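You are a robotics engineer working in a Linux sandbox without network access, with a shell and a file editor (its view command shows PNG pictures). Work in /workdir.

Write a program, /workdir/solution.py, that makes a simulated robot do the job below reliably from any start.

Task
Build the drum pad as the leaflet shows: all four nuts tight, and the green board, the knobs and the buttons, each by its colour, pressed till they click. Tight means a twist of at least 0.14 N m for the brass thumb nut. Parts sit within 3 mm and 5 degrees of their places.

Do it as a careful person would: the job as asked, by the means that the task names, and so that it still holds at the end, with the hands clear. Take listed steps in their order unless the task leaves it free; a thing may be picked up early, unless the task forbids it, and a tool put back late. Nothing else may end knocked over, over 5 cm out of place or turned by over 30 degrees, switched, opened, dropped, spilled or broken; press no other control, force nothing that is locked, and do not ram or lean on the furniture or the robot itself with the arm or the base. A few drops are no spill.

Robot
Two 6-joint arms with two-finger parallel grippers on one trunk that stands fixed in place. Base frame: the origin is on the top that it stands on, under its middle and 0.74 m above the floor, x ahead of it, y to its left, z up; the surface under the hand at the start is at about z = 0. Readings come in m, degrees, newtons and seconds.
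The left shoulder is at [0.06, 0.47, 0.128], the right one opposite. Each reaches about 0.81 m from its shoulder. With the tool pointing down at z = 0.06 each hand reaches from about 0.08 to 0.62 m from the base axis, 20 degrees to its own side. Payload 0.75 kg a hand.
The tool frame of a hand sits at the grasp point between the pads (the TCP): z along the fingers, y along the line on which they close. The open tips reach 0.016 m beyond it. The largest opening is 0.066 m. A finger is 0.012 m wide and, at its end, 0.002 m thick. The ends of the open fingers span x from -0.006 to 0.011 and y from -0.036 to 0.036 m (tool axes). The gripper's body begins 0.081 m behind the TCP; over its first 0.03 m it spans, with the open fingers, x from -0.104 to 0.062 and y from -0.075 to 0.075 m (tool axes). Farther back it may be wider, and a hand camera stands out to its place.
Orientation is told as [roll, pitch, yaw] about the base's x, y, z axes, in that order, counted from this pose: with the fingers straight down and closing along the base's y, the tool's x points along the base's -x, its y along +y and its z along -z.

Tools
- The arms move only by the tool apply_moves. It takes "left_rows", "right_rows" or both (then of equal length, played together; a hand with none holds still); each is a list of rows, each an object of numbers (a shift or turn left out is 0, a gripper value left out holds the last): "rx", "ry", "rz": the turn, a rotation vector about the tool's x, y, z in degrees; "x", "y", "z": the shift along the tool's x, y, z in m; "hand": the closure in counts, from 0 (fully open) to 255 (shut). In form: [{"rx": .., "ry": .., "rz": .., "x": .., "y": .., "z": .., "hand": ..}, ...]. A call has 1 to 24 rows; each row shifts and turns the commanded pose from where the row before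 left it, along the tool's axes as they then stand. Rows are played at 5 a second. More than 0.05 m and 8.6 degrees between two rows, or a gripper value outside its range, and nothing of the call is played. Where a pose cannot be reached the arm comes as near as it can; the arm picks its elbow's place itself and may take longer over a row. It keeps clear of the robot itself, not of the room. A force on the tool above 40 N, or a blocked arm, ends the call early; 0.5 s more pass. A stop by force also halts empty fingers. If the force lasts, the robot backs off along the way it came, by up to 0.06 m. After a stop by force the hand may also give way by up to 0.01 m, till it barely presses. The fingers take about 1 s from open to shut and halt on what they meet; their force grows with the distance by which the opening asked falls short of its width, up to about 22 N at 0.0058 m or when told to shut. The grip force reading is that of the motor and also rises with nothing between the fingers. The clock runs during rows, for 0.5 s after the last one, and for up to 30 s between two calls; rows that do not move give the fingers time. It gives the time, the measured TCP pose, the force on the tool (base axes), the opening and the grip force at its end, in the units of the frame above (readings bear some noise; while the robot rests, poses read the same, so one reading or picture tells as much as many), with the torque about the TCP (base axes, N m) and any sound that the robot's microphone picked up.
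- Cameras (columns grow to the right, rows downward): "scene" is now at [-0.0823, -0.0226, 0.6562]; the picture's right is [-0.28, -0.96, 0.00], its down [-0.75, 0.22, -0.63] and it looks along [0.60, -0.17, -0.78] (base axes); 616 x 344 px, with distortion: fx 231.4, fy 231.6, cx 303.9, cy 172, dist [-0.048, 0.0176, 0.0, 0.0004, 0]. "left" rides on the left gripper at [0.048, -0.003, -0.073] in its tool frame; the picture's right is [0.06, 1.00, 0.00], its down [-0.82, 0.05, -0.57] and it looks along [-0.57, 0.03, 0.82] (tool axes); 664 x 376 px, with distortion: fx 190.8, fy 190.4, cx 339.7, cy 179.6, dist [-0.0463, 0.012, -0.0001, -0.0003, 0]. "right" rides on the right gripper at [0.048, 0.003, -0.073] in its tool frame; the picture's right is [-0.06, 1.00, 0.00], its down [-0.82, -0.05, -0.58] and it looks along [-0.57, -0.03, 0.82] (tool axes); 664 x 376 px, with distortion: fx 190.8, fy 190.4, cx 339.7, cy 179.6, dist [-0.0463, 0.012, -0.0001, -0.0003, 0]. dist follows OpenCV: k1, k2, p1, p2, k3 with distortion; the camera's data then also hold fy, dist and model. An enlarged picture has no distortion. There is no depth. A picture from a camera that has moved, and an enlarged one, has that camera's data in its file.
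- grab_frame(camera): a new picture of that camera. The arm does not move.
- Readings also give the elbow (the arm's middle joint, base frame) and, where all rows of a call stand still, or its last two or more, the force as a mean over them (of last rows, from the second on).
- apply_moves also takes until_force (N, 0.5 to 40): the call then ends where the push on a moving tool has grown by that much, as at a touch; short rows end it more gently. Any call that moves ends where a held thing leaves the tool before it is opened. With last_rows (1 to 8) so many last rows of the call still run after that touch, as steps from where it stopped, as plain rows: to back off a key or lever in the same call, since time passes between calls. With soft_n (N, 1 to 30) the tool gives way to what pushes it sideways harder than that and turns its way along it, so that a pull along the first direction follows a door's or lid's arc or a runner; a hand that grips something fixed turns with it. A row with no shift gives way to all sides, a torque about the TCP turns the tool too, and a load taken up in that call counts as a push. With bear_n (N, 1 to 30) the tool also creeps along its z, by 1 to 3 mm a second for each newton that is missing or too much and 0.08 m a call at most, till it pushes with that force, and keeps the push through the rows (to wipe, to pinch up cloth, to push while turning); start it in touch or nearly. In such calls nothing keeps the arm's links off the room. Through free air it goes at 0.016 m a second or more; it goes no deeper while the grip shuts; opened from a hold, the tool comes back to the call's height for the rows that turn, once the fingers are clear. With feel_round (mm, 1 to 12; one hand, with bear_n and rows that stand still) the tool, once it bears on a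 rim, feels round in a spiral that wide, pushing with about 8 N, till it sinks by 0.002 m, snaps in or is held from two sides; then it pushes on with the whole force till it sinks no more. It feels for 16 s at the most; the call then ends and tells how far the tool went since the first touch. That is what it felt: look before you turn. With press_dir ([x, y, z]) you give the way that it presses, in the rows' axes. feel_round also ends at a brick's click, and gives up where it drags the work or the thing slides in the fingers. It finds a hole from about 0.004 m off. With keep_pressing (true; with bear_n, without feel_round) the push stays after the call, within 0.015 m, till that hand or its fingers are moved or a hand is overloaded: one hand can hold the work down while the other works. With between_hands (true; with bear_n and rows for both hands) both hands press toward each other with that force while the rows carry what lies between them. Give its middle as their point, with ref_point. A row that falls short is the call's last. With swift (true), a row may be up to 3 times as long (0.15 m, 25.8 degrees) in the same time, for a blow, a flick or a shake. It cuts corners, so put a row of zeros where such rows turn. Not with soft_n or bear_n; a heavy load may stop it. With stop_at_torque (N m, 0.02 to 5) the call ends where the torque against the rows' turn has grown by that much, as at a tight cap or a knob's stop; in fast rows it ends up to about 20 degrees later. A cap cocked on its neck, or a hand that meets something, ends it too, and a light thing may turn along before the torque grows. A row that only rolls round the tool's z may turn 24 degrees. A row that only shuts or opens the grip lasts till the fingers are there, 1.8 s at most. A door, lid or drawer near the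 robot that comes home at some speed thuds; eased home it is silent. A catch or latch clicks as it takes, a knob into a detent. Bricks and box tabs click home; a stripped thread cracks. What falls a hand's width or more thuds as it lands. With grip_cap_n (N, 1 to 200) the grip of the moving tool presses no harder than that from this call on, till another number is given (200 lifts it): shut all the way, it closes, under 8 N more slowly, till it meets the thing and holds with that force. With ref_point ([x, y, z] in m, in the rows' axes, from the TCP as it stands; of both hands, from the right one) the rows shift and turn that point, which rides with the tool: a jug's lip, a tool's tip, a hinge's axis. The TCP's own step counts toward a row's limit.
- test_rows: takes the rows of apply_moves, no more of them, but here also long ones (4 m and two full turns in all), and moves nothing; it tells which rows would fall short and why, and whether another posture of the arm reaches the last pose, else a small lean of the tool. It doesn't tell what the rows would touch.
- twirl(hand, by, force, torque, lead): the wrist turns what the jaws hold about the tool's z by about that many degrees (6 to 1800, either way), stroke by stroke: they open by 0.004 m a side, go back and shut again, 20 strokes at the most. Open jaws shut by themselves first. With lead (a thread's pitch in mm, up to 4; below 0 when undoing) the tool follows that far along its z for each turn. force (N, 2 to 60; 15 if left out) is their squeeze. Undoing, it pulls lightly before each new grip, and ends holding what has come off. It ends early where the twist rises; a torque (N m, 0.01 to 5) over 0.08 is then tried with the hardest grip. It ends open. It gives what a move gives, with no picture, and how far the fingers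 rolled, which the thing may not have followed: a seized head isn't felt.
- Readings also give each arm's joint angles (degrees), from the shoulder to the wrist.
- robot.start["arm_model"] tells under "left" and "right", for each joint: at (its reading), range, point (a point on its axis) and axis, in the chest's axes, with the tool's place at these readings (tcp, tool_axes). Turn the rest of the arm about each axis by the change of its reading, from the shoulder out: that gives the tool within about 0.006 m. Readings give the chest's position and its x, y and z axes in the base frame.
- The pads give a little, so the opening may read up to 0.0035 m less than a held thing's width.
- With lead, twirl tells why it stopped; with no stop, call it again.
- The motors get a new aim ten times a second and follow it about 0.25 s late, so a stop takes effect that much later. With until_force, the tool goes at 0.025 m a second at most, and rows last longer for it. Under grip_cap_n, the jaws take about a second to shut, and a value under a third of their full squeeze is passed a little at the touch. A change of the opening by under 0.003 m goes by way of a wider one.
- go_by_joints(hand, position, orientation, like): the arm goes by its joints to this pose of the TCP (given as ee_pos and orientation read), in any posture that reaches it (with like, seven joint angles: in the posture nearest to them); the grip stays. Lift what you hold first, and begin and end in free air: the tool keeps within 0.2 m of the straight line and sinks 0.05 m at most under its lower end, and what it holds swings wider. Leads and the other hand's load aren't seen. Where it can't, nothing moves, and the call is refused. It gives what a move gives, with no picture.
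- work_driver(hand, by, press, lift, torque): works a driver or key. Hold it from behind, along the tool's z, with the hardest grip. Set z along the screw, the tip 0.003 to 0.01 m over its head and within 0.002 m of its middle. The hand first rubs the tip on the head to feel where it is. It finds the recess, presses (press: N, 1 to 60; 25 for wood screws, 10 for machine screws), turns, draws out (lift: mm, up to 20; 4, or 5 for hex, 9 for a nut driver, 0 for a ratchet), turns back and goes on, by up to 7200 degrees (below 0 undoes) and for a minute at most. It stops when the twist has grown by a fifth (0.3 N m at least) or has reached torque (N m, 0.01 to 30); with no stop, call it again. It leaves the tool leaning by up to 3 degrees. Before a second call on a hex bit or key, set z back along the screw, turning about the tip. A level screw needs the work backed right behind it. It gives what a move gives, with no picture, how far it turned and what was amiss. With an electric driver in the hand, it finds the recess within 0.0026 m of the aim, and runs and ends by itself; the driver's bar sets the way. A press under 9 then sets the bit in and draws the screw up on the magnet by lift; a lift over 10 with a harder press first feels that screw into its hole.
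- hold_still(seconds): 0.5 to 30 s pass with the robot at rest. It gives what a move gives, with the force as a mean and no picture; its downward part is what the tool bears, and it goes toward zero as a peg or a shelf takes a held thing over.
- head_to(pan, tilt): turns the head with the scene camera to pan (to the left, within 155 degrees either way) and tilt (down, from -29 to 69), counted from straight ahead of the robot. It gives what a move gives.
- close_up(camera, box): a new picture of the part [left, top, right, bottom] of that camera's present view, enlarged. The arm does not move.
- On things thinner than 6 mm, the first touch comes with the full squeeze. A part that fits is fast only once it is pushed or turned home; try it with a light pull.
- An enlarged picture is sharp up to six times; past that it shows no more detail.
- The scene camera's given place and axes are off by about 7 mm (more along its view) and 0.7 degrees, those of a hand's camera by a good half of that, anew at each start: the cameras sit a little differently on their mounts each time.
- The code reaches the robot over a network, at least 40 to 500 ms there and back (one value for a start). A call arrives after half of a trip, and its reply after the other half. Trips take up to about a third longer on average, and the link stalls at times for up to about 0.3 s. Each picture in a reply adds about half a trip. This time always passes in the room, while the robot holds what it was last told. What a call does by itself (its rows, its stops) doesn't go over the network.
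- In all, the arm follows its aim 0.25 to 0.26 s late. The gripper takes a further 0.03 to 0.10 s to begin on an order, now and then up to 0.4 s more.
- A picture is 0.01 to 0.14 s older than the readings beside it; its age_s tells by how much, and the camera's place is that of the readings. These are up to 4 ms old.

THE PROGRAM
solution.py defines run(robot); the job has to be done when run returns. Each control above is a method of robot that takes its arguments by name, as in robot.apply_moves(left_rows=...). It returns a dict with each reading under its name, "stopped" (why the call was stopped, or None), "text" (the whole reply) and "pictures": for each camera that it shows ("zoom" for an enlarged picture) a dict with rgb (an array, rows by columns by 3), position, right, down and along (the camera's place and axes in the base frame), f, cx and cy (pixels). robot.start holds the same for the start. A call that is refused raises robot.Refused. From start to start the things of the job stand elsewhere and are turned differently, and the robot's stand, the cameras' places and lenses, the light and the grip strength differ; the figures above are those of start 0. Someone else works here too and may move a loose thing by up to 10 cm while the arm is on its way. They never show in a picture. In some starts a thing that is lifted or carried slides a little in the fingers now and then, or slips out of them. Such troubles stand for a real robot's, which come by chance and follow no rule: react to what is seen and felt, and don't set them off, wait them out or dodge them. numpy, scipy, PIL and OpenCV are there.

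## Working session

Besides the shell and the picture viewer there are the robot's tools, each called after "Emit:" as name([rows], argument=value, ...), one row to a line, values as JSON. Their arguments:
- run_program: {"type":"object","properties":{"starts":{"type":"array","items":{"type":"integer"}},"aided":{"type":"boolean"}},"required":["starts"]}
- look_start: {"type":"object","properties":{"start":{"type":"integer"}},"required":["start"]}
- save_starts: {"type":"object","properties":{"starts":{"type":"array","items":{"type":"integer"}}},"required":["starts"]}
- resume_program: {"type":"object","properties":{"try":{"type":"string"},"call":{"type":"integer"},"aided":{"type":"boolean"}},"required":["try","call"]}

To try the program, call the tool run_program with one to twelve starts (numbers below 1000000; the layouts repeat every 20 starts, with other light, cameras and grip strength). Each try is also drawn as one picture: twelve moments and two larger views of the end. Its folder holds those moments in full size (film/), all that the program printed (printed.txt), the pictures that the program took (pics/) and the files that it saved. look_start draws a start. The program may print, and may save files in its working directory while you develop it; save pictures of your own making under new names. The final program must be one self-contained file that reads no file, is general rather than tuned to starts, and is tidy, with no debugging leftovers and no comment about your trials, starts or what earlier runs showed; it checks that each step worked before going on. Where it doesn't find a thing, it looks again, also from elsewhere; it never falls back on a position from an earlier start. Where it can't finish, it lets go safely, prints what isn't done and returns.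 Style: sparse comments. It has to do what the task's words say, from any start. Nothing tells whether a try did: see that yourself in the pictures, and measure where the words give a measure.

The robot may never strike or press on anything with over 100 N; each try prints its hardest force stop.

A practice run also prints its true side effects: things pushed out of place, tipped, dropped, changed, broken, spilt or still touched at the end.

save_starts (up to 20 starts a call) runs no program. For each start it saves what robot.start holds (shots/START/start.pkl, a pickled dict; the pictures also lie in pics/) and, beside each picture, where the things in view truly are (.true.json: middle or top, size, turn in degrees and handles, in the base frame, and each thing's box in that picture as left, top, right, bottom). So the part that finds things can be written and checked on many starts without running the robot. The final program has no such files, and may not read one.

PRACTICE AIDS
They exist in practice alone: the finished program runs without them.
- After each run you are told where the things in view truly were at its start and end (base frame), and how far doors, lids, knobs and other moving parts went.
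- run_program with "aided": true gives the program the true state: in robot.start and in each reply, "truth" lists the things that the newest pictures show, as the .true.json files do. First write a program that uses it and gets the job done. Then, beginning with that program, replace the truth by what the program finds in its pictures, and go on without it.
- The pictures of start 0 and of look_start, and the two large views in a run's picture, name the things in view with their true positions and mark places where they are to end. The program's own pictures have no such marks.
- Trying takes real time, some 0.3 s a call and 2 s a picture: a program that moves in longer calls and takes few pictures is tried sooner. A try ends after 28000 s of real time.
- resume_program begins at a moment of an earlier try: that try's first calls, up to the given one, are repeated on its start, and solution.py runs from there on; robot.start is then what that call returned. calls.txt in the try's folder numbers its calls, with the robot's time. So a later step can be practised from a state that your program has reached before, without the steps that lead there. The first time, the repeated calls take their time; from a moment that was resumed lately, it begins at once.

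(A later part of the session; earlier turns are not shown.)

```bash
cd /workdir && cat src/k_job.py
```

```text
# ---------------------------------------------------------------- the job

class Seat:
    """Where a part belongs, in mm. It meets its guides at entry above there, is lowered to drop, and counts
    as in them when it is lower than within. snap is the greatest force with which it may be pressed home.
    """

    def __init__(self, kind, label, x, y, z, entry, drop, within, snap=0, in_lid=False):
        self.kind, self.label, self.place, self.snap, self.in_lid = kind, label, place(x, y, z), snap, in_lid
        self.entry, self.drop, self.within = entry * MM, drop * MM, within * MM

    def pose(self, bench):
        return (shifted(bench.lid, -EZ * bench.lid[2, 3]) if self.in_lid else bench.case) @ self.place


def side_name(y):
    return "left" if y > 0 else "right" if y < 0 else "middle"


BUTTON_KINDS = [YELLOW_BUTTON, GREEN_BUTTON, YELLOW_BUTTON, RED_BUTTON, BLUE_BUTTON, RED_BUTTON]
SEATS = [Seat(BOARD, "green board", 36, 0, 27.4, 10, 3, 7.5, snap=20),
         Seat(SPEAKER, "loudspeaker", -29.85, 40, 20.6, 6, -1.5, 3),
         Seat(BATTERY, "battery", -29.85, -37.9, 20.6, 7, -1.5, 3.5),
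         Seat(PLATE, "top plate", 0, 0, LID_LEVEL, 16, -2, 2),
         *(Seat(NUT, "%s %s nut" % ("back" if x > 0 else "front", side_name(y)), x, y, 62.5, 3.8, -2.5, 2) for x, y in STUDS[::-1]),
         *(Seat(kind, "%s %s" % (side_name(y), kind.name), x, y, 41.5, 16, 4, 10, snap=20, in_lid=True)
           for kind, (x, y) in zip(BUTTON_KINDS, BUTTON_HOLES)),
         *(Seat(KNOB, side_name(y) + " knob", x, y, 60, 11, 3, 7.5, snap=8) for x, y in SHAFTS)]
PECKS = [np.zeros(3)] * 2 + [heading(a * DEG) * r * MM for r, a in ((1.2, 0), (1.2, 180), (1.2, 90), (1.2, 270), (2.2, 45), (2.2, 225))]


class Job:
    """filled tells which part is in which seat; clicked holds the seats whose parts were heard to snap in."""

    def __init__(self, robot):
        self.bench = Bench([Linkage(robot.start, side).shoulder for side in ("left", "right")])
        self.arms = [Arm(robot, side, self.bench) for side in ("left", "right")]
        self.head = Head(robot, self.bench)
        self.filled, self.clicked, self.done = {}, set(), []

    def use(self, arm):
        for other in self.arms:
            if other is not arm:
                other.park()
        return arm

    def nearest_arm(self, point):
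        return min(self.arms, key=lambda arm: norm(arm.shoulder - point))

    # Finding the parts.

    def prepare(self):
        if self.head.whole is None:
            self.use(None)
            self.head.find_kit()
            self.take_stock()
        for arm in self.arms:
            if not arm.calibrated:
                self.use(arm).calibrate()

    def record(self, pics, kinds, centre, radius, least=LIKELY, patience=5, but=()):
        """Records the loose parts in some pictures."""
        seen = search(pics, kinds, centre * [1, 1, 0] + 0.02 * EZ, radius, self.bench, patience)
        seen = [part for part in seen if part.merit > least and not any(map(part.overlaps, but))]
        say("note", *["%s %.2f %s %d," % (p.kind.name, p.merit, (p.middle / MM).round(), p.tilt / DEG) for p in seen if not any(p.kind is o.kind and p.overlaps(o) for o in self.bench.parts)])  #dbg
        self.bench.take_in(seen + list(but))

    def wanted(self):
        return [kind for kind in KINDS if any(seat.kind is kind and seat not in self.filled for seat in SEATS)]

    def take_stock(self):
        self.use(None)
        self.head.find_case()
        pics, centre = self.head.tiles(), apply(self.bench.base, (0.31, -0.03, 0.02))
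        self.bench.clutter = TopView(pics, centre, 0.55).clutter(self.bench)
        self.record(pics, self.wanted(), centre, 0.52)

    def choose(self, seat):
        """A loose part for a seat. If none is known, the head and then the hands look for one."""
        kind, bench = seat.kind, self.bench
        if not bench.loose(kind):
            self.take_stock()
        for x, y in ((0.11, -0.08), (0, -0.03), (0.1, -0.3), (-0.08, -0.36), (-0.22, -0.14), (0.11, 0.1), (-0.03, 0.3), (-0.22, 0.14)):
            spot = np.array([x, y, 0.02])
            arm = self.nearest_arm(spot)
            if not bench.loose(kind) and self.use(arm).view(spot, 0.1, -15):
                self.record([arm.look()], [kind], spot, 0.22)
        if not bench.loose(kind):
            bench.blanks.clear()
            raise Trouble("no %s was found" % kind.name)
        shoulder = self.nearest_arm(seat.place[:3, 3]).shoulder
        return min(bench.loose(kind), key=lambda part: norm(part.middle - shoulder) + part.failures)

    def examine(self, arm, part):
        """Takes a close look at a part and at what lies round it. Tells whether it is there."""
        bench, kind = self.bench, part.kind
        whole = arm.look()
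        pic = arm.zoom(part.middle, kind.radius + 0.018)
        seen = locate(pic, kind, part.middle, 0.016, bench, part)
        there = seen.merit > (0.48 if kind.folds else LIKELY)
        if there:
            part.pose, part.examined = rested(pic, seen, bench), True
            self.record([whole], [k for k in self.wanted() if k is not PLATE], part.middle, 0.075, CERTAIN, 0, [part])
        else:
            bench.forget(part)
            bench.blanks.append(part)
            self.record([whole], [kind], part.middle, 0.16, 0.48)
        say("examine", kind.name, seen.merit, part.middle / MM, part.tilt / DEG, versus(part, pic), whole.sure)  #dbg
        return there

    # Picking up and setting down.

    def approach(self, part, seat):
        """Brings a hand over a part. Returns the grip, or None if the part has gone."""
        grip = best_grip(self.arms, part, seat) if part.examined or part.tilt < 15 * DEG else None
        for attempt in range(4):
            if grip:
                arm = self.use(grip.arm)
                arm.travel(raised(grip.pose, HOVER), min(grip.width + 0.03, WIDEST))
            else:
                arm = self.use(self.nearest_arm(part.middle))
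                if attempt or not arm.view(part.middle):
                    break
            if not self.examine(arm, part):
                return None
            grip = best_grip(self.arms, part, seat)
            if grip and grip.arm is arm:
                d = offset(raised(grip.pose, HOVER), arm.pose)
                if norm(d[:3]) < 0.025 and norm(d[3:]) < 12 * DEG:
                    return grip
        if not part.examined:
            self.bench.forget(part)
            self.bench.blanks.append(part)
        raise Trouble("the %s can't be reached" % part.kind.name)

    def grasp(self, grip, part):
        arm, T = grip.arm, grip.pose
        arm.slide(raised(T, 0.03), raised(T, 0.002), width=grip.opening, rest=2)
        arm.settle(T[:3, 3], within=0.8 * MM, tries=2)
        arm.set_opening(0)
        say("closed", arm.width / MM, offset(arm.pose, T) / U6)  #dbg
        if abs(arm.width + MM - grip.width) > 0.003:
            raise Trouble("the fingers missed the %s" % part.kind.name)
        meant, got = inv(T) @ part.pose, inv(arm.pose) @ part.pose
        part.in_hand, arm.held = nudged(meant, offset(got, meant) * [1, 0, 1, 0, 1, 0]), part
        arm.slide(raised(arm.pose, 0.04))
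        self.check_hold(arm)

    def check_hold(self, arm):
        """Measures how the part sits in the fingers."""
        part, kind, axes = arm.held, arm.held.kind, arm.pose[:3, :3]
        if arm.width < 0.008:
            raise Trouble("the %s slipped out" % kind.name)
        pic = arm.zoom(part.middle, kind.radius + 0.008)
        poses = [kind.at(rot(axes[:, 1] * a * DEG) @ part.pose[:3, :3], part.middle) for a in (0, -12, 12)]
        firm = near_pose(pic, kind, poses[:1], spread((2, 0.7, 2), 2 if kind.folds else 0.7, axes), slack=0.008)
        swung = near_pose(pic, kind, poses, spread((2, 0.7, 2), (1.5, 8, 1.5), axes), slack=0.008)
        seen = swung if swung.merit > firm.merit + 0.05 else firm
        say("hold", firm.merit, swung.merit, offset(inv(arm.pose) @ seen.pose, part.in_hand) / U6, apply(inv(arm.pose) @ seen.pose, kind.grips[0][2]) / MM, arm.width / MM, versus(seen, pic))  #dbg
        if seen.merit < 0.3:
            raise Trouble("the %s sits badly in the fingers" % kind.name)
        part.pose, part.in_hand = seen.pose, inv(arm.pose) @ seen.pose

    def set_down(self, arm, taker):
        part = arm.held
        T = way_down(arm, part, taker)
        arm.travel(raised(T, 0.035))
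        arm.look()
        pose = T @ part.in_hand
        T = shifted(T, EZ * (MAT_TOP * MM - apply(pose, part.kind.corners)[:, 2].min()))
        arm.slide(raised(T, 0.003), pace=0.008, rest=2)
        arm.creep(apply(arm.pose, PAD) * [1, 1, 0] + EZ * (apply(T, PAD)[2] - 0.5 * MM), PAD, free=False)
        lean = -np.arcsin(T[2, 0])
        R = rot(T[:3, 1] * (lean - falls_to(part.kind, part.in_hand, lean))) @ part.pose[:3, :3]
        arm.let_go(0.014)
        part.pose = part.kind.at(R, part.middle)
        arm.slide(raised(arm.pose, HOVER))

    def fetch(self, seat):
        """Returns an arm that holds a part for the seat, and the tool's pose there."""
        part = None
        for _ in range(10):
            if part not in self.bench.loose():
                part = self.choose(seat)
            part.failures += 1
            grip = self.approach(part, seat)
            if grip:
                self.grasp(grip, part)
                cost, T = way_in(grip.arm, part, part.in_hand, grip.width, seat)
                say("way in", cost, T is not None and grip.arm.solve(T) / DEG)  #dbg
                if cost < DETOUR + 2:
                    return grip.arm, T
                self.set_down(grip.arm, self.nearest_arm(seat.place[:3, 3]))
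        raise Trouble("the %s couldn't be taken the right way up" % seat.kind.name)

    # Fitting a part.

    def aim(self, arm, seat, target, peck):
        """Holds the part just over its guides. Returns the goal for its foot as this arm reckons it."""
        part, over = arm.held, EZ * (seat.entry + 1.5 * MM)
        arm.look()
        self.check_hold(arm)
        arm.slide(shifted(target, over + peck + 0.003 * EZ) @ inv(part.in_hand), pace=0.006, rest=2)
        if seat.kind is PLATE:
            target = part.pose @ inv(self.head.find_plate(part.pose, arm.pose)) @ target
            arm.settle(target[:3, 3] + over + peck + 0.002 * EZ, part.in_hand[:3, 3], 0.6 * MM, 2)
            for _ in range(4):
                yaw = offset(target, part.pose)[5]
                if abs(yaw) > 0.12 * DEG:
                    arm.play([nudged(arm.command, np.r_[0, 0, 0, EZ * (yaw + np.sign(yaw) * 0.08 * DEG)])], rest=2)
        if part.tilt > 5 * DEG:
            raise Trouble("the %s can't be held level" % seat.kind.name)
        arm.settle(target[:3, 3] + over + peck, part.in_hand[:3, 3], 0.4 * MM)
        say("aimed", offset(part.pose, target) / U6, versus(part, arm.zoom(part.middle, part.kind.radius + 0.01)))  #dbg
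        return target[:3, 3] + peck

    def lower(self, arm, seat, goal):
        """Tells whether the held part has gone down into its guides."""
        part = arm.held
        for height in [*np.linspace(seat.entry + MM, seat.drop, 2 + int((seat.entry - seat.drop) / 0.0055))[1:], seat.drop - MM]:
            arm.creep(goal + EZ * height, part.in_hand[:3, 3], free=False)
            say("  at", (part.pose[:3, 3] - goal) / MM, height / MM, arm.force)  #dbg
            above = part.pose[2, 3] - goal[2]
            if height <= seat.drop and above < seat.within:
                return True
            if above > height + 0.0045:
                break
        return False

    def insert(self, arm, T, seat):
        """Lowers the held part into its seat. Where it meets a rim, it is lifted and aimed anew."""
        part = arm.held
        target, hover = shifted(T @ part.in_hand, -EZ * seat.drop), EZ * (seat.entry - seat.drop + 0.015)
        if seat.kind is NUT and part.middle[0] < -0.08 and target[0, 3] > 0:
            arm.travel(shifted(T, hover + [-0.15, 0.02 * np.sign(target[1, 3]), 0]))  # round the open holes
        arm.travel(shifted(T, hover))
        for peck in PECKS:
            if self.lower(arm, seat, self.aim(arm, seat, target, peck)):
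                break
            arm.slide(shifted(arm.pose, EZ * (target[2, 3] + seat.entry + 0.013 - part.pose[2, 3])), pace=0.006)
        else:
            raise Trouble("the %s doesn't go in" % seat.label)
        arm.let_go()
        arm.rise(0.035)
        self.check_seat(arm, part, seat, target)

    def check_seat(self, arm, part, seat, target):
        bench, kind = self.bench, seat.kind
        pic = arm.zoom(part.middle, kind.radius + 0.012)
        tipped = [kind.at(rot(heading(a * DEG) * 0.004 / kind.radius) @ target[:3, :3], apply(target, kind.middle + 0.003 * EZ))
                  for a in (0, 90, 180, 270)]
        cover = [] if kind is PLATE else bench.walls + bench.part_blocks([part]) + battery_bay().at(bench.case).blocks
        level, askew = (near_pose(pic, kind, poses, spread(3, 4), cover) for poses in ([target], tipped))
        seen = askew if askew.merit > level.merit + 0.04 else level
        d = offset(seen.pose, target)
        say("seated", level.merit, askew.merit, d / U6, versus(seen, pic))  #dbg
        self.hear(seat)
        most_tilt = 10 if seat.snap or kind is NUT else 1.5 if kind is PLATE else 6
        if seat not in self.clicked and (seen.merit < 0.3 or norm(d[:2]) > 0.0035 or d[2] > 0.8 * seat.within + MM or seen.tilt > most_tilt * DEG):
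            part.pose, part.examined = seen.pose if seen.merit > 0.5 else part.pose, False
            raise Trouble("the %s isn't in its place" % seat.label)
        self.filled[seat], part.placed, part.pose = part, True, target
        if kind is PLATE:
            bench.forget(part)
            bench.lid = target
            bench.arrange()
            self.use(None)
            bench.lid = self.head.find_plate(target)
            bench.arrange()

    def hear(self, seat):
        """Books the sounds so far. What pops under a shaft or a knob is the board."""
        for sound in self.bench.sounds:
            if "snap" in sound and seat.snap:
                self.clicked.add(seat)
            elif "pop" in sound:
                self.clicked.discard(seat if seat.in_lid else SEATS[0])
        self.bench.sounds.clear()

    def press_home(self, seat):
        """Presses on the part's top with the shut fingertips till it clicks."""
        part = self.filled[seat]
        top = seat.pose(self.bench)[:3, 3] + EZ * (0.0142 if seat.kind is BOARD else 2 * seat.kind.middle[2])
        options = []
        for arm in self.arms:
            for lean in range(0, 25, 3):
                tip = np.array([3.5 + min(lean, 5), 0, 16]) * MM
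                T = arm.over(top, lean * DEG) @ frame(None, -tip)
                options.append((strain(arm, T, 0.03) + (lean / (8 if seat.kind is KNOB else 16)) ** 2 + arm.parked, (arm, T, tip)))
        _, choice = cheapest(options, lambda choice: crowding(choice[1], 0, self.bench, part))
        if choice is None:
            raise Trouble("the %s can't be reached" % seat.label)
        arm, T, tip = choice
        self.use(arm).travel(shifted(T, EZ * 0.028), 0)
        arm.look()
        arm.slide(shifted(T, EZ * 0.007), pace=0.008, rest=2)
        arm.settle(top + EZ * 0.004, tip, MM)
        arm.press(tip, seat.snap, 0.013)
        arm.rise(0.03)
        self.hear(seat)
        if seat not in self.clicked:
            raise Trouble("the %s didn't click" % seat.label)

    def screw(self, seat):
        arm = self.use(self.nearest_arm(seat.place[:3, 3]))
        Wrench(arm, self.filled[seat]).tighten()
        self.use(None)
        self.head.find_case()

    def fill(self, seat):
        self.prepare()
        if seat not in self.filled:
            self.insert(*self.fetch(seat), seat)
        checkpoint(self, "placed " + seat.label)  #dbg
        if seat.snap and seat not in self.clicked:
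            self.press_home(seat)
        if seat.kind is NUT:
            self.screw(seat)

    def recover(self):
        """Empties the hands, takes them away and looks at the whole bench."""
        for arm in self.arms:
            if arm.held and arm.width < 0.008:
                self.bench.forget(arm.held)
                arm.held = None
            if arm.held:
                arm.rise(0.025)
                self.set_down(arm, arm)
            elif not arm.parked:
                arm.let_go()
                arm.rise(0.04)
        if self.head.whole is not None:
            self.take_stock()

    def build(self):
        for seat in SEATS:
            for attempt in range(7):
                if seat not in self.done:
                    checkpoint(self, "%s %d" % (seat.label, attempt))  #dbg
                    try:
                        if attempt:
                            self.recover()
                        self.fill(seat)
                        self.done.append(seat)
                    except Trouble as trouble:
                        say("TROUBLE", trouble)  #dbg
                        print("%s: %s" % (seat.label, trouble))
                    self.hear(seat)
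            if seat not in self.done:
                self.recover()
                break
        self.use(None)

    def left_to_do(self):
        return [seat.label for seat in SEATS if seat not in self.done or seat.snap and seat not in self.clicked]


def run(robot):
    job = Job(robot)
    job = resumed(job, robot)  #dbg
    try:
        job.build()
    except (Trouble, robot.Refused) as trouble:
        print("Stopped:", trouble)
    left = job.left_to_do()
    print("Not done: " + ", ".join(left) if left else "The drum pad is built.")
```

```bash
cd /workdir && cat src/j_plan.py src/i_find.py src/h_head.py
```

```text
# ---------------------------------------------------------------- choosing grips

PAD = np.array([3, 0, 12]) * MM
HOVER, DETOUR = 0.045, 8
SET_DOWN_LEANS = np.arange(-33, 46, 3) * DEG


def cheapest(options, further):
    """The best of some pairs of a cost and a choice, where a further cost is dear to work out."""
    best = (np.inf, None)
    for cost, choice in sorted(options, key=lambda option: option[0]):
        if cost >= best[0]:
            break
        best = min(best, (cost + further(choice), choice), key=lambda option: option[0])
    return best


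def raised(T, height):
    """A tool pose drawn back upward, but only along the faces of its fingers."""
    return shifted(T, unit(EZ - T[:3, 1] * T[2, 1]) * height)


def strain(arm, T, hover):
    """The cost of a pose for the arm's joints."""
    q, above = arm.solve(T), arm.solve(raised(T, hover))
    leeway = min(arm.leeway(q), arm.leeway(above)) / DEG
    if leeway < 1 or norm(q - above) > 40 * DEG:
        return np.inf
    q = np.abs(q) / DEG
    return max(0, 20 - leeway) / 10 + (q[3] / 50) ** 2 + max(0, 30 - q[4]) / 10 + (q[5] / 110) ** 2


def crowding(T, width, bench, part):
    """The cost of how near the open hand comes to other things on its way down to a pose."""
    points, berth = hand_points(width)
    X = np.array([apply(raised(T, height), points) for height in (0, 0.012, 0.03)])
    blocks = [b for b in bench.walls + bench.part_blocks([part]) if b is not bench.floors[-1]]
    room = (distance(within(blocks, X, 0.02), X) - berth).min() / MM
    if room < 0 or (distance(bench.floors, X[0]) - berth).min() < 0:
        return np.inf
    apart = bench.clutter[:, None] - X[0][berth > 0.002]
    sunk = apart[..., 2][np.linalg.norm(apart[..., :2], axis=2) < 0.025].max(initial=-0.01) / MM + 10
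    return max(0, 7 - room) ** 2 / 12 + sunk / 8


def grip_pose(point, turn, lean):
    """The tool's pose in a part's frame."""
    return frame(turn_z(turn) @ turn_y(np.pi - lean), point) @ frame(None, -PAD)


def way_in(arm, part, in_hand, width, seat):
    """The cost and the tool pose with which an arm best brings a held part to its seat."""
    n, pose = part.kind.folds or 24, shifted(seat.pose(arm.bench), EZ * seat.drop)
    poses = [pose @ frame(turn_z(2 * np.pi * k / n)) @ inv(in_hand) for k in range(n)]
    return cheapest([(strain(arm, T, seat.entry + 0.018), T) for T in poses], lambda T: crowding(T, width + 0.009, arm.bench, part))


def falls_to(kind, in_hand, lean):
    """The lean of the tool that matches how a held part comes to rest, when it is let go at this lean."""
    while True:
        leans = lean + np.array([0, -3, 3]) * DEG
        k = np.argmin([kind.height(turn_y(np.pi - a) @ in_hand[:3, :3]) for a in leans])
        if k == 0:
            return lean
        lean = leans[k]


def righting(kind, in_hand):
    """The cost and the tool's lean with which a held part is set down most nearly upright, and its tilt then."""
    options = [(np.inf, 0, 0)]
    for lean in SET_DOWN_LEANS:
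        low, high = (falls_to(kind, in_hand, lean + d * DEG) for d in (-12, 12))
        if abs(low - high) < 7 * DEG and abs(low - lean) < 31 * DEG:
            tilt = angle_between(turn_y(np.pi - low) @ in_hand[:3, 2], EZ)
            options.append((5 * tilt + ((low - lean) / (12 * DEG)) ** 2 + ((lean - 6 * DEG) / (36 * DEG)) ** 4, lean, tilt))
    return min(options)


class Grip:
    def __init__(self, arm, pose, width, spare, key):
        self.arm, self.pose, self.width, self.opening, self.key = arm, pose, width, width + spare, key


def grips(arm, part):
    """The ways for an arm to take a part, each with its cost for the joints and the hold."""
    for k, (width, turn, point) in enumerate(part.kind.grips):
        if turn is None:
            downhill = inv(part.pose)[:3, :3] @ (heading(arm.bearing(part.middle)) if part.tilt % np.pi < 0.1 else EZ)
            turns = np.arctan2(downhill[1], downhill[0]) + np.arange(18) * 20 * DEG
        else:
            turns = np.array([turn, turn + 180]) * DEG
        tips = np.array([(x, s * (width / 2 + 0.006), 0.016) for x in (-0.002, 0.0095) for s in (1, -1)])
        points, berth = hand_points(width)
        for lean in range(-180, 180, 5):
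            for a in turns:
                T = part.pose @ grip_pose(point, a, lean * DEG)
                if T[2, 2] > -0.68 or abs(T[2, 1]) > 0.5:
                    continue
                cost = strain(arm, T, HOVER) + 2 * k + (T[2, 1] / 0.35) ** 2 + ((-T[2, 0] - 0.15) / 0.55) ** 4
                if cost < np.inf:
                    lift = max(0, 1.5 * MM + max(arm.bench.level(tip) - tip[2] for tip in apply(T, tips)))
                    if lift < 0.005 and distance(part.blocks(), apply(T, points[berth > 0.002])).min() > 0.008:
                        for spare, extra in ((0.012, 0), (0.006, 2)):
                            yield cost + extra + 200 * lift, Grip(arm, raised(T, lift), width, spare, (arm, k, lean, a * bool(part.kind.folds)))


def best_grip(arms, part, seat):
    """The grip that brings a part to its seat at least cost, if need be by setting it down on the way."""
    bench, onward = arms[0].bench, {}

    def further(grip):
        if grip.key not in onward:
            arm, k, lean, turn = grip.key
            in_hand = inv(grip_pose(part.kind.grips[k][2], turn, lean * DEG))
            cost, _, tilt = righting(part.kind, in_hand)
            staged = DETOUR + cost if tilt < max(part.tilt - 20 * DEG, 10 * DEG) else np.inf
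            direct = way_in(arm, part, in_hand, grip.width, seat)[0] if -30 <= lean <= 40 else np.inf
            onward[grip.key] = min(staged, direct + ((lean - 13) / 20) ** 2)
        return onward[grip.key] + (crowding(grip.pose, grip.opening, bench, part) if onward[grip.key] < np.inf else 0)

    options = []
    for arm in arms:
        now = arm.pose
        there = norm(now[:3, 3] - part.middle) < 0.09
        for cost, grip in grips(arm, part):
            swing = norm(offset(grip.pose, now)[3:]) / (20 * DEG) if there else 1
            options.append((cost + min(swing, 1) + arm.parked, grip))
    cost, grip = cheapest(options, further)
    say("grip", part.kind.name, cost, grip and (grip.key[0].side, *grip.key[1:], round(onward[grip.key], 1), round(grip.opening - grip.width, 3)), grip and grip.arm.solve(grip.pose) / DEG)  #dbg
    return grip


def way_down(arm, part, taker):
    """The tool pose for setting a held part on a free spot of the mat, from where taker can go on."""
    bench, kind = arm.bench, part.kind
    _, lean, tilt = righting(kind, part.in_hand)
    spots = np.array([(x, y, MAT_TOP) for x in range(-135, 140, 30) for y in range(-300, 301, 30)]) * MM
    room = distance(bench.walls + bench.floors[2:] + bench.part_blocks([part]), spots + 0.008 * EZ) - kind.radius
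    far = sum(np.maximum(np.linalg.norm((spots - a.shoulder)[:, :2], axis=1) - 0.5, 0) for a in {arm, arm if tilt > 0.3 else taker})
    costs = 40 * far + 3 * np.linalg.norm(spots - part.middle, axis=1) + (np.maximum(0.05 - room, 0) / 0.02) ** 2
    options = []
    for k in np.argsort(np.where(room > 0.012, costs, np.inf))[:25]:
        for turn in np.arange(-150, 151, 30) * DEG:
            T = arm.over(spots[k], lean, turn)
            pose = T @ part.in_hand
            T = shifted(T, spots[k] + EZ * kind.height(pose[:3, :3]) - apply(pose, kind.middle))
            options.append((costs[k] + strain(arm, T, HOVER), (T, turn)))

    def further(choice):
        T, turn = choice
        cost = crowding(T, arm.width + 0.014, bench, part)
        if tilt < 0.3 or cost == np.inf:
            return cost
        again = [arm.over(apply(T, PAD), a * DEG, turn + np.pi * ((a > 0) == (lean > 0))) @ frame(None, -PAD) for a in (42, -30)]
        return cost + cheapest([(strain(arm, P, HOVER), P) for P in again], lambda P: crowding(P, arm.width + 0.014, bench, part))[0]

    cost, choice = cheapest(options, further)
    say("way down", cost, lean / DEG, tilt / DEG, choice and choice[0][:3, 3] / MM, choice and arm.solve(choice[0]) / DEG)  #dbg
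    if choice is None:
        raise Trouble("there is no room to set the %s down" % kind.name)
    return choice[0]


# ---------------------------------------------------------------- finding parts in pictures

LIKELY, CERTAIN = 0.39, 0.55


def edge_field(pic):
    """At each pixel the direction of the edge there, as a doubled angle, fading out where it is faint."""
    gx, gy = slopes(pic.lab)
    field = np.dstack([(gx * gx - gy * gy).sum(2), 2 * (gx * gy).sum(2)])
    field *= (~pic.hidden / (np.linalg.norm(field, axis=2) + 6.0))[..., None]
    return cv2.GaussianBlur(field, (0, 0), 0.8)


def best_shift(pic, field, shape, T, reach):
    """How well a shape matches within reach pixels of pose T, and the pose at which it does."""
    _, uv, normal, _, _, weight = traced(pic, shape, inv(pic.cam) @ T)
    corner = np.clip(uv.round().astype(int) - reach, 0, pic.w - 2 * reach - 1)
    windows = np.lib.stride_tricks.sliding_window_view(field, (2 * reach + 1,) * 2, (0, 1))[corner[:, 1], corner[:, 0]]
    doubled = np.stack([normal[:, 0] ** 2 - normal[:, 1] ** 2, 2 * normal[:, 0] * normal[:, 1]], 1)
    match = np.tensordot(np.float32(doubled * weight[:, None]), windows, 2) / (weight.sum() + 12)
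    v, u = np.unravel_index(match.argmax(), match.shape)
    return match[v, u], shifted(T, pic.cam[:3, :2] @ [u - reach, v - reach] * norm(T[:3, 3] - pic.cam[:3, 3]) / pic.f[0])


def silhouette(pic, hulls):
    mask = np.zeros((pic.h, pic.w), np.uint8)
    for hull in hulls:
        cv2.fillConvexPoly(mask, cv2.convexHull(np.int32(pic.pixels(hull).round())), 1)
    return mask > 0


def refine(pic, kind, pose, prior, blocks=()):
    """Fits a part near a pose, first by its colour's edges and then by any."""
    views, centre, cover = [(pic, pic.cam)], frame(None, kind.middle), Edges(blocks=blocks).at(inv(pose))
    rough = fit(views, (kind.shape + cover).at(inv(centre)), pose @ centre, prior, [4, 3, 2.5])
    found = fit(views, (kind.plain + cover).at(inv(centre)), pose @ centre, prior, [2, 1.5, 1.5], guess=rough.pose)
    return Part(kind, found.pose @ inv(centre), found.share * found.count / (found.count + 10))


def patch_of(pic, kind, point, slack, blocks, detail=1.0):
    """The part of a picture round a place where a part may be, less what the blocks hide of it."""
    patch = pic.patch(point, kind.radius + slack + 6 * kind.grain, kind.grain / detail)
    eye = patch.cam[:3, 3]
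    sightline = np.linspace(point, eye, 40)
    blocks = [b for b in blocks if distance([b], sightline).min() < kind.radius + slack + 0.01]
    if blocks:
        X = apply(patch.cam, patch.rays(np.dstack(np.mgrid[:patch.h, :patch.w][::-1])) * norm(point - eye))
        patch.hidden |= ndimage.binary_dilation(behind(blocks, X.reshape(-1, 3), eye).reshape(patch.h, patch.w))
    return patch


def locate(pic, kind, point, slack, bench, known=None):
    """The part of this kind that best explains the picture within slack of a point.

    A known part is sought more thoroughly, and is more readily taken to lie as it did.
    """
    patch = patch_of(pic, kind, point, slack, bench.walls + (bench.part_blocks([known]) if known else []))
    field, eye, tries = edge_field(patch), patch.cam[:3, 3], []
    for tilt in kind.rests + ((25, 50, 130, 155) if known and not kind.folds else ()):
        poses = [kind.at(R, eye + (point - eye) * (eye[2] - bench.level(point) - kind.height(R)) / (eye[2] - point[2]))
                 for R in kind.attitudes([tilt])]
        tries += sorted((best_shift(patch, field, kind.shape, T, int(slack / kind.grain)) for T in poses), key=lambda t: -t[0])[:2]
    if known:
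        tries.append(best_shift(patch, field, kind.shape, known.pose, int(slack / kind.grain)))
    best = max(match for match, _ in tries)
    if best < 0.25:
        return Part(kind, tries[0][1])

    def fitted(poses):
        return [judged(patch, field, refine(patch, kind, T, spread((10, 10, 8 if known or kind.folds else 2), 15))) for T in poses]

    def credit(part):
        same = bool(known and known.examined and angle_between(part.pose[:3, 2], known.pose[:3, 2]) < 20 * DEG)
        return part.merit + 0.04 * same + 0.01 * np.cos(part.tilt) - 0.003 * min(12, *abs(part.tilt / DEG - np.array(kind.rests)))

    parts = fitted(T for match, T in tries if match > 0.65 * best)
    for _ in range(2 if known else 0):
        part = max(parts, key=credit)
        poses = [kind.at(rot(heading(a) * 14 * DEG) @ part.pose[:3, :3], part.middle) for a in np.arange(6) * 60 * DEG]
        parts += fitted(best_shift(patch, field, kind.shape, T, 4)[1] for T in poses + [part.pose])
    max(parts, key=credit).__dict__.update(patch=patch, match=best, rivals=parts)  #dbg
    return max(parts, key=credit)


def judged(patch, field, part):
    """Rates a fitted part by the directions of the picture's edges as well, and by its colour."""
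    kind = part.kind
    inside = silhouette(patch, [apply(part.pose, hull) for hull in kind.hulls])
    shown = inside & ~patch.hidden
    coloured = kind.colour(to_lab(patch.rgb)[shown]).sum() / max(shown.sum(), 0.6 * inside.sum(), 1)
    part.merit = (part.merit + best_shift(patch, field, kind.shape, part.pose, 0)[0]) / 2 * min(coloured / kind.coloured, 1)
    return part


def rested(pic, part, bench):
    """Refits a part in more detail, as lying still on the bench if it nearly does."""
    kind, R = part.kind, part.pose[:3, :3]
    slant = min(np.array(kind.rests) * DEG - part.tilt, key=abs)
    lies = abs(slant) < (3 if kind.folds else 11) * DEG
    pose = kind.at(rot(unit(np.cross(EZ, R[:, 2])) * slant * lies) @ R, part.middle)
    steps = np.linspace(-5, 5, 51)[:, None] * MM * unit(part.middle - pic.cam[:3, 3])
    gaps = np.abs(distance(bench.floors, apply(pose, kind.corners) + steps[:, None]).min(1))
    touches = gaps.min() < 0.2 * MM
    prior = spread((3, 3, pic.height_doubt / MM if touches else 3), (0.5, 0.5, 5) if lies and not kind.folds else 5)
    patch = patch_of(pic, kind, part.middle, 0.004, bench.walls, 1.7)
    return refine(patch, kind, shifted(pose, steps[gaps.argmin()] * touches), prior).pose


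def near_pose(pic, kind, poses, prior, blocks=(), slack=0.006):
    """The part as found within slack of one of these poses."""
    patch = patch_of(pic, kind, apply(poses[0], kind.middle), slack, [])
    field = edge_field(patch)
    tries = [best_shift(patch, field, kind.shape + Edges(blocks=blocks).at(inv(T)), T, int(slack / kind.grain)) for T in poses]
    rough = max((refine(patch, kind, T, prior, blocks) for T in poses[:1] + [T for _, T in tries]), key=lambda part: part.merit)
    fine = refine(patch_of(pic, kind, rough.middle, 0.004, [], 1.7), kind, rough.pose, prior, blocks)
    return Part(kind, fine.pose, rough.merit)


class TopView:
    """Pictures laid together on a level grid at the height of the parts."""

    def __init__(self, pics, centre, radius):
        self.pics, self.grain = pics, 1.8 * MM
        n = int(radius / self.grain)
        self.grid = centre + np.dstack([*np.mgrid[-n:n + 1, -n:n + 1], np.zeros((2 * n + 1,) * 2)]) * self.grain
        self.lab, self.source = np.zeros(self.grid.shape, np.float32), np.zeros(self.grid.shape[:2], int)
        best = np.full(self.source.shape, -np.inf)
        for k, pic in enumerate(pics):
            uv = pic.pixels(self.grid)
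            margin = np.minimum(uv, [pic.w, pic.h] - uv).min(2)
            better = margin > best
            self.lab[better], self.source[better], best[better] = sample(pic.lab, uv)[better], k, margin[better]

    def spots(self, kind, tone, radius):
        """Places of a kind's colour that stand out from nearly all sides, the clearest first, each with its picture."""
        size = radius * MM / self.grain
        skip = int(size / 6) + 1
        lab, size = self.lab[::skip, ::skip], size / skip
        like = np.float32(kind.colour(lab))
        value = np.float32(lab @ unit(tone)) if tone else 50 * like
        outer = cv2.GaussianBlur(value, (0, 0), size / 4)
        around = [np.roll(outer, np.int32(np.round(1.8 * size * heading(a)[:2])), (0, 1)) for a in np.arange(8) * 45 * DEG]
        lead = cv2.GaussianBlur(value, (0, 0), size / 2) - np.sort(around, 0)[-3:].mean(0)
        lead *= cv2.GaussianBlur(like, (0, 0), size / 2 + 1) > 0.06
        peaks = np.argwhere((lead == ndimage.maximum_filter(lead, int(2 * size) + 5)) & (lead > 2.5))
        for i, j in peaks[np.argsort(-lead[tuple(peaks.T)])] * skip:
            if self.pics[self.source[i, j]].sees(self.grid[i, j]):
                yield self.pics[self.source[i, j]], self.grid[i, j]

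    def clutter(self, bench):
        """Points that cover whatever large thing lies on the bare bench, at a guess of its height."""
        bare = (np.abs(self.grid[..., :2]) > np.add(MAT_HALF, 12) * MM).any(2)
        odd = bare & (np.linalg.norm(self.lab[..., 1:] - np.median(self.lab[bare][:, 1:], 0), axis=2) > 13)
        depth = (ndimage.distance_transform_edt(ndimage.binary_closing(odd, iterations=3)) * self.grain)[::8, ::8]
        points = self.grid[::8, ::8] * [1, 1, 0] + EZ * np.minimum(depth + 0.015, 0.06)[..., None]
        points = points[depth > 0.02]
        return points[~behind(bench.walls, points * [1, 1, 0] + 0.01 * EZ, self.pics[0].cam[:3, 3])]


def search(pics, kinds, centre, radius, bench, patience=5):
    """The loose parts of these kinds that the pictures show round a place."""
    view, fixed, found = TopView(pics, centre, radius), [part for part in bench.parts if part not in bench.loose()], []
    for kind in kinds:
        wanted, tried = kind.count - sum(part.kind is kind for part in fixed), []
        taken = [b for part in fixed + [p for p in found if p.merit > CERTAIN] for b in part.blocks()]
        rows = [[(pic, point) for pic, point in islice(view.spots(kind, *cue), 40) if distance(taken, point) > 0.004 and bench.in_reach(point)
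                 and not behind(bench.walls, point[None] + 0.015 * EZ, pic.cam[:3, 3])[0]][:wanted + patience] for cue in kind.cues]
        for pic, point in filter(None, chain(*zip_longest(*rows))):
            certain = [part for part in found if part.kind is kind and part.merit > CERTAIN]
            if len(certain) >= wanted:
                break
            if all(norm((point - other)[:2]) > 0.5 * kind.radius for other in tried + [part.middle for part in certain]):
                tried.append(point)
                part = locate(pic, kind, point, 0.45 * kind.radius + 0.008, bench)
                misses = sum(blank.kind is kind and blank.overlaps(part) for blank in bench.blanks)
                if part.merit > LIKELY + 0.15 * misses and not any(part.overlaps(other) for other in certain + fixed):
                    found.append(part)
    kept = []
    for part in sorted(found, key=lambda p: -p.merit):
        if sum(other.kind is part.kind for other in kept + fixed) < part.kind.count and not any(part.overlaps(other) for other in kept):
            kept.append(part)
    return kept


# ---------------------------------------------------------------- the head camera

def rough_kit(pic):
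    """The kit's pose in the base frame, from the blue mat with the dark case in its middle."""
    x, y = np.mgrid[-200:201:5, -370:371:5]
    on_mat, on_case = (np.abs(x) < MAT_HALF[0]) & (np.abs(y) < MAT_HALF[1]), (np.abs(x - 15) < 95) & (np.abs(y) < 103)
    pattern = np.dstack([on_mat & ~on_case, 0.5 * on_case]).astype(np.float32)
    grid = np.dstack([*np.mgrid[-50:801:5, -650:651:5], np.full((171, 261), MAT_TOP)]) * MM
    found = []
    for yaw in np.arange(-30, 31, 3) * DEG:
        lab = sample(pic.lab, pic.pixels(grid @ turn_z(yaw).T))
        blue = np.tanh((np.percentile(lab[..., 2], 60) - 18 - lab[..., 2]) / 5)
        dark = np.tanh((0.55 * np.percentile(lab[..., 0], 60) - lab[..., 0]) / 8)
        match = cv2.matchTemplate(np.dstack([blue, 0.5 * dark]).astype(np.float32), pattern, cv2.TM_CCOEFF_NORMED)
        i, j = np.unravel_index(match.argmax(), match.shape)
        found.append((match[i, j], frame(turn_z(yaw), turn_z(yaw) @ (grid[i + 40, j + 74] * [1, 1, 0]))))
    return max(found, key=lambda f: f[0])[1]


class Head:
    def __init__(self, robot, bench):
        self.robot, self.bench = robot, bench
        self.whole, self.correction = None, np.eye(4)

    def picture(self, box):
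        pic = Picture(self.robot.close_up(camera="scene", box=box)["pictures"]["zoom"])
        pic.cam = self.correction @ pic.told
        note_picture(pic)  #dbg
        return pic

    def zoom(self, point, radius):
        return self.picture(self.whole.box_round(apply(inv(self.correction @ self.whole.told), point), radius))

    def find_kit(self):
        for pan, tilt in ((-5, 56), (-12, 50), (8, 50), (0, 42)):
            self.robot.head_to(pan=pan, tilt=tilt)
            self.whole = Picture(self.robot.grab_frame(camera="scene")["pictures"]["scene"])
            self.correction = inv(rough_kit(self.whole))
            views = [(pic, pic.cam) for pic in (self.zoom(np.array([0, y, 0.02]), 0.2) for y in (-0.15, 0.15))]
            found = max((fit(views, self.bench.landmarks, np.eye(4), spread(20, 0.8), [20, 14, 10, 6, 4, 2, 1.5],
                             guess=place(x, y, 0)) for x in (-8, 8) for y in (-8, 8)), key=lambda f: f.count)
            say("kit", found.share, inv(self.correction)[:3, 3] / MM, offset(found.pose, np.eye(4)) / U6)  #dbg
            if found.share > 0.45:
                self.correction = inv(found.pose) @ self.correction
                self.whole.cam = self.correction @ self.whole.told
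                level = turn_z(rotvec(self.correction[:3, :3])[2])
                self.bench.base = frame(level, (self.whole.cam[:3, 3] - level @ self.whole.told[:3, 3]) * [1, 1, 0])
                self.bench.arrange()
                return
        raise Trouble("the case wasn't found")

    def tiles(self):
        """Enlarged pictures that together show the bench as far as the arms reach."""
        spots = [(x, y, 0) for x in (0.56, 0.32, 0.11) for y in (-0.26, 0.2)]
        return [self.zoom(apply(self.bench.base, spot), 0.165) for spot in spots]

    def find_case(self):
        """Follows the case, which can slide on the mat."""
        bench = self.bench
        pic = self.zoom(bench.case[:3, 3] + 0.05 * EZ, 0.11)
        shape = (bench.work + Edges(blocks=bench.part_blocks())).at(inv(bench.case))
        for span in (0, 12, 30):
            guesses = {(x * span, y * span, a * span / 3) for x in (-1, 0, 1) for y in (-1, 0, 1) for a in (-1, 0, 1)}
            found = max((fit([(pic, pic.cam)], shape, bench.case, spread((30, 30, 0.01), (0.01, 0.01, 10)), [12, 8, 5, 3, 2, 1.5],
                             guess=bench.case @ place(x, y, 0, yaw)) for x, y, yaw in guesses), key=lambda f: f.count)
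            say("case", found.share, offset(found.pose, np.eye(4)) / U6)  #dbg
            if found.share > 0.6:
                bench.move_case(found.pose @ inv(bench.case))
                return

    def find_plate(self, pose, hand=None):
        """Where the plate is, given its height. hand is the pose of a tool that hides some of it."""
        cover = Edges() if hand is None else (block(-21, 0, (92, 82), -190, -72) + block(-8, 0, (32, 50), -80, 16)).at(inv(pose) @ hand)
        pic = self.zoom(pose[:3, 3], 0.1)
        found = fit([(pic, pic.cam)], PLATE.shape + cover, pose, spread((4, 4, 0.01), (0.01, 0.01, 2)), [8, 5, 3, 2, 1.5])
        say("head plate", found.share, found.count, offset(found.pose, pose) / U6)  #dbg
        return found.pose if found.share > 0.5 and found.count > 60 else pose
```

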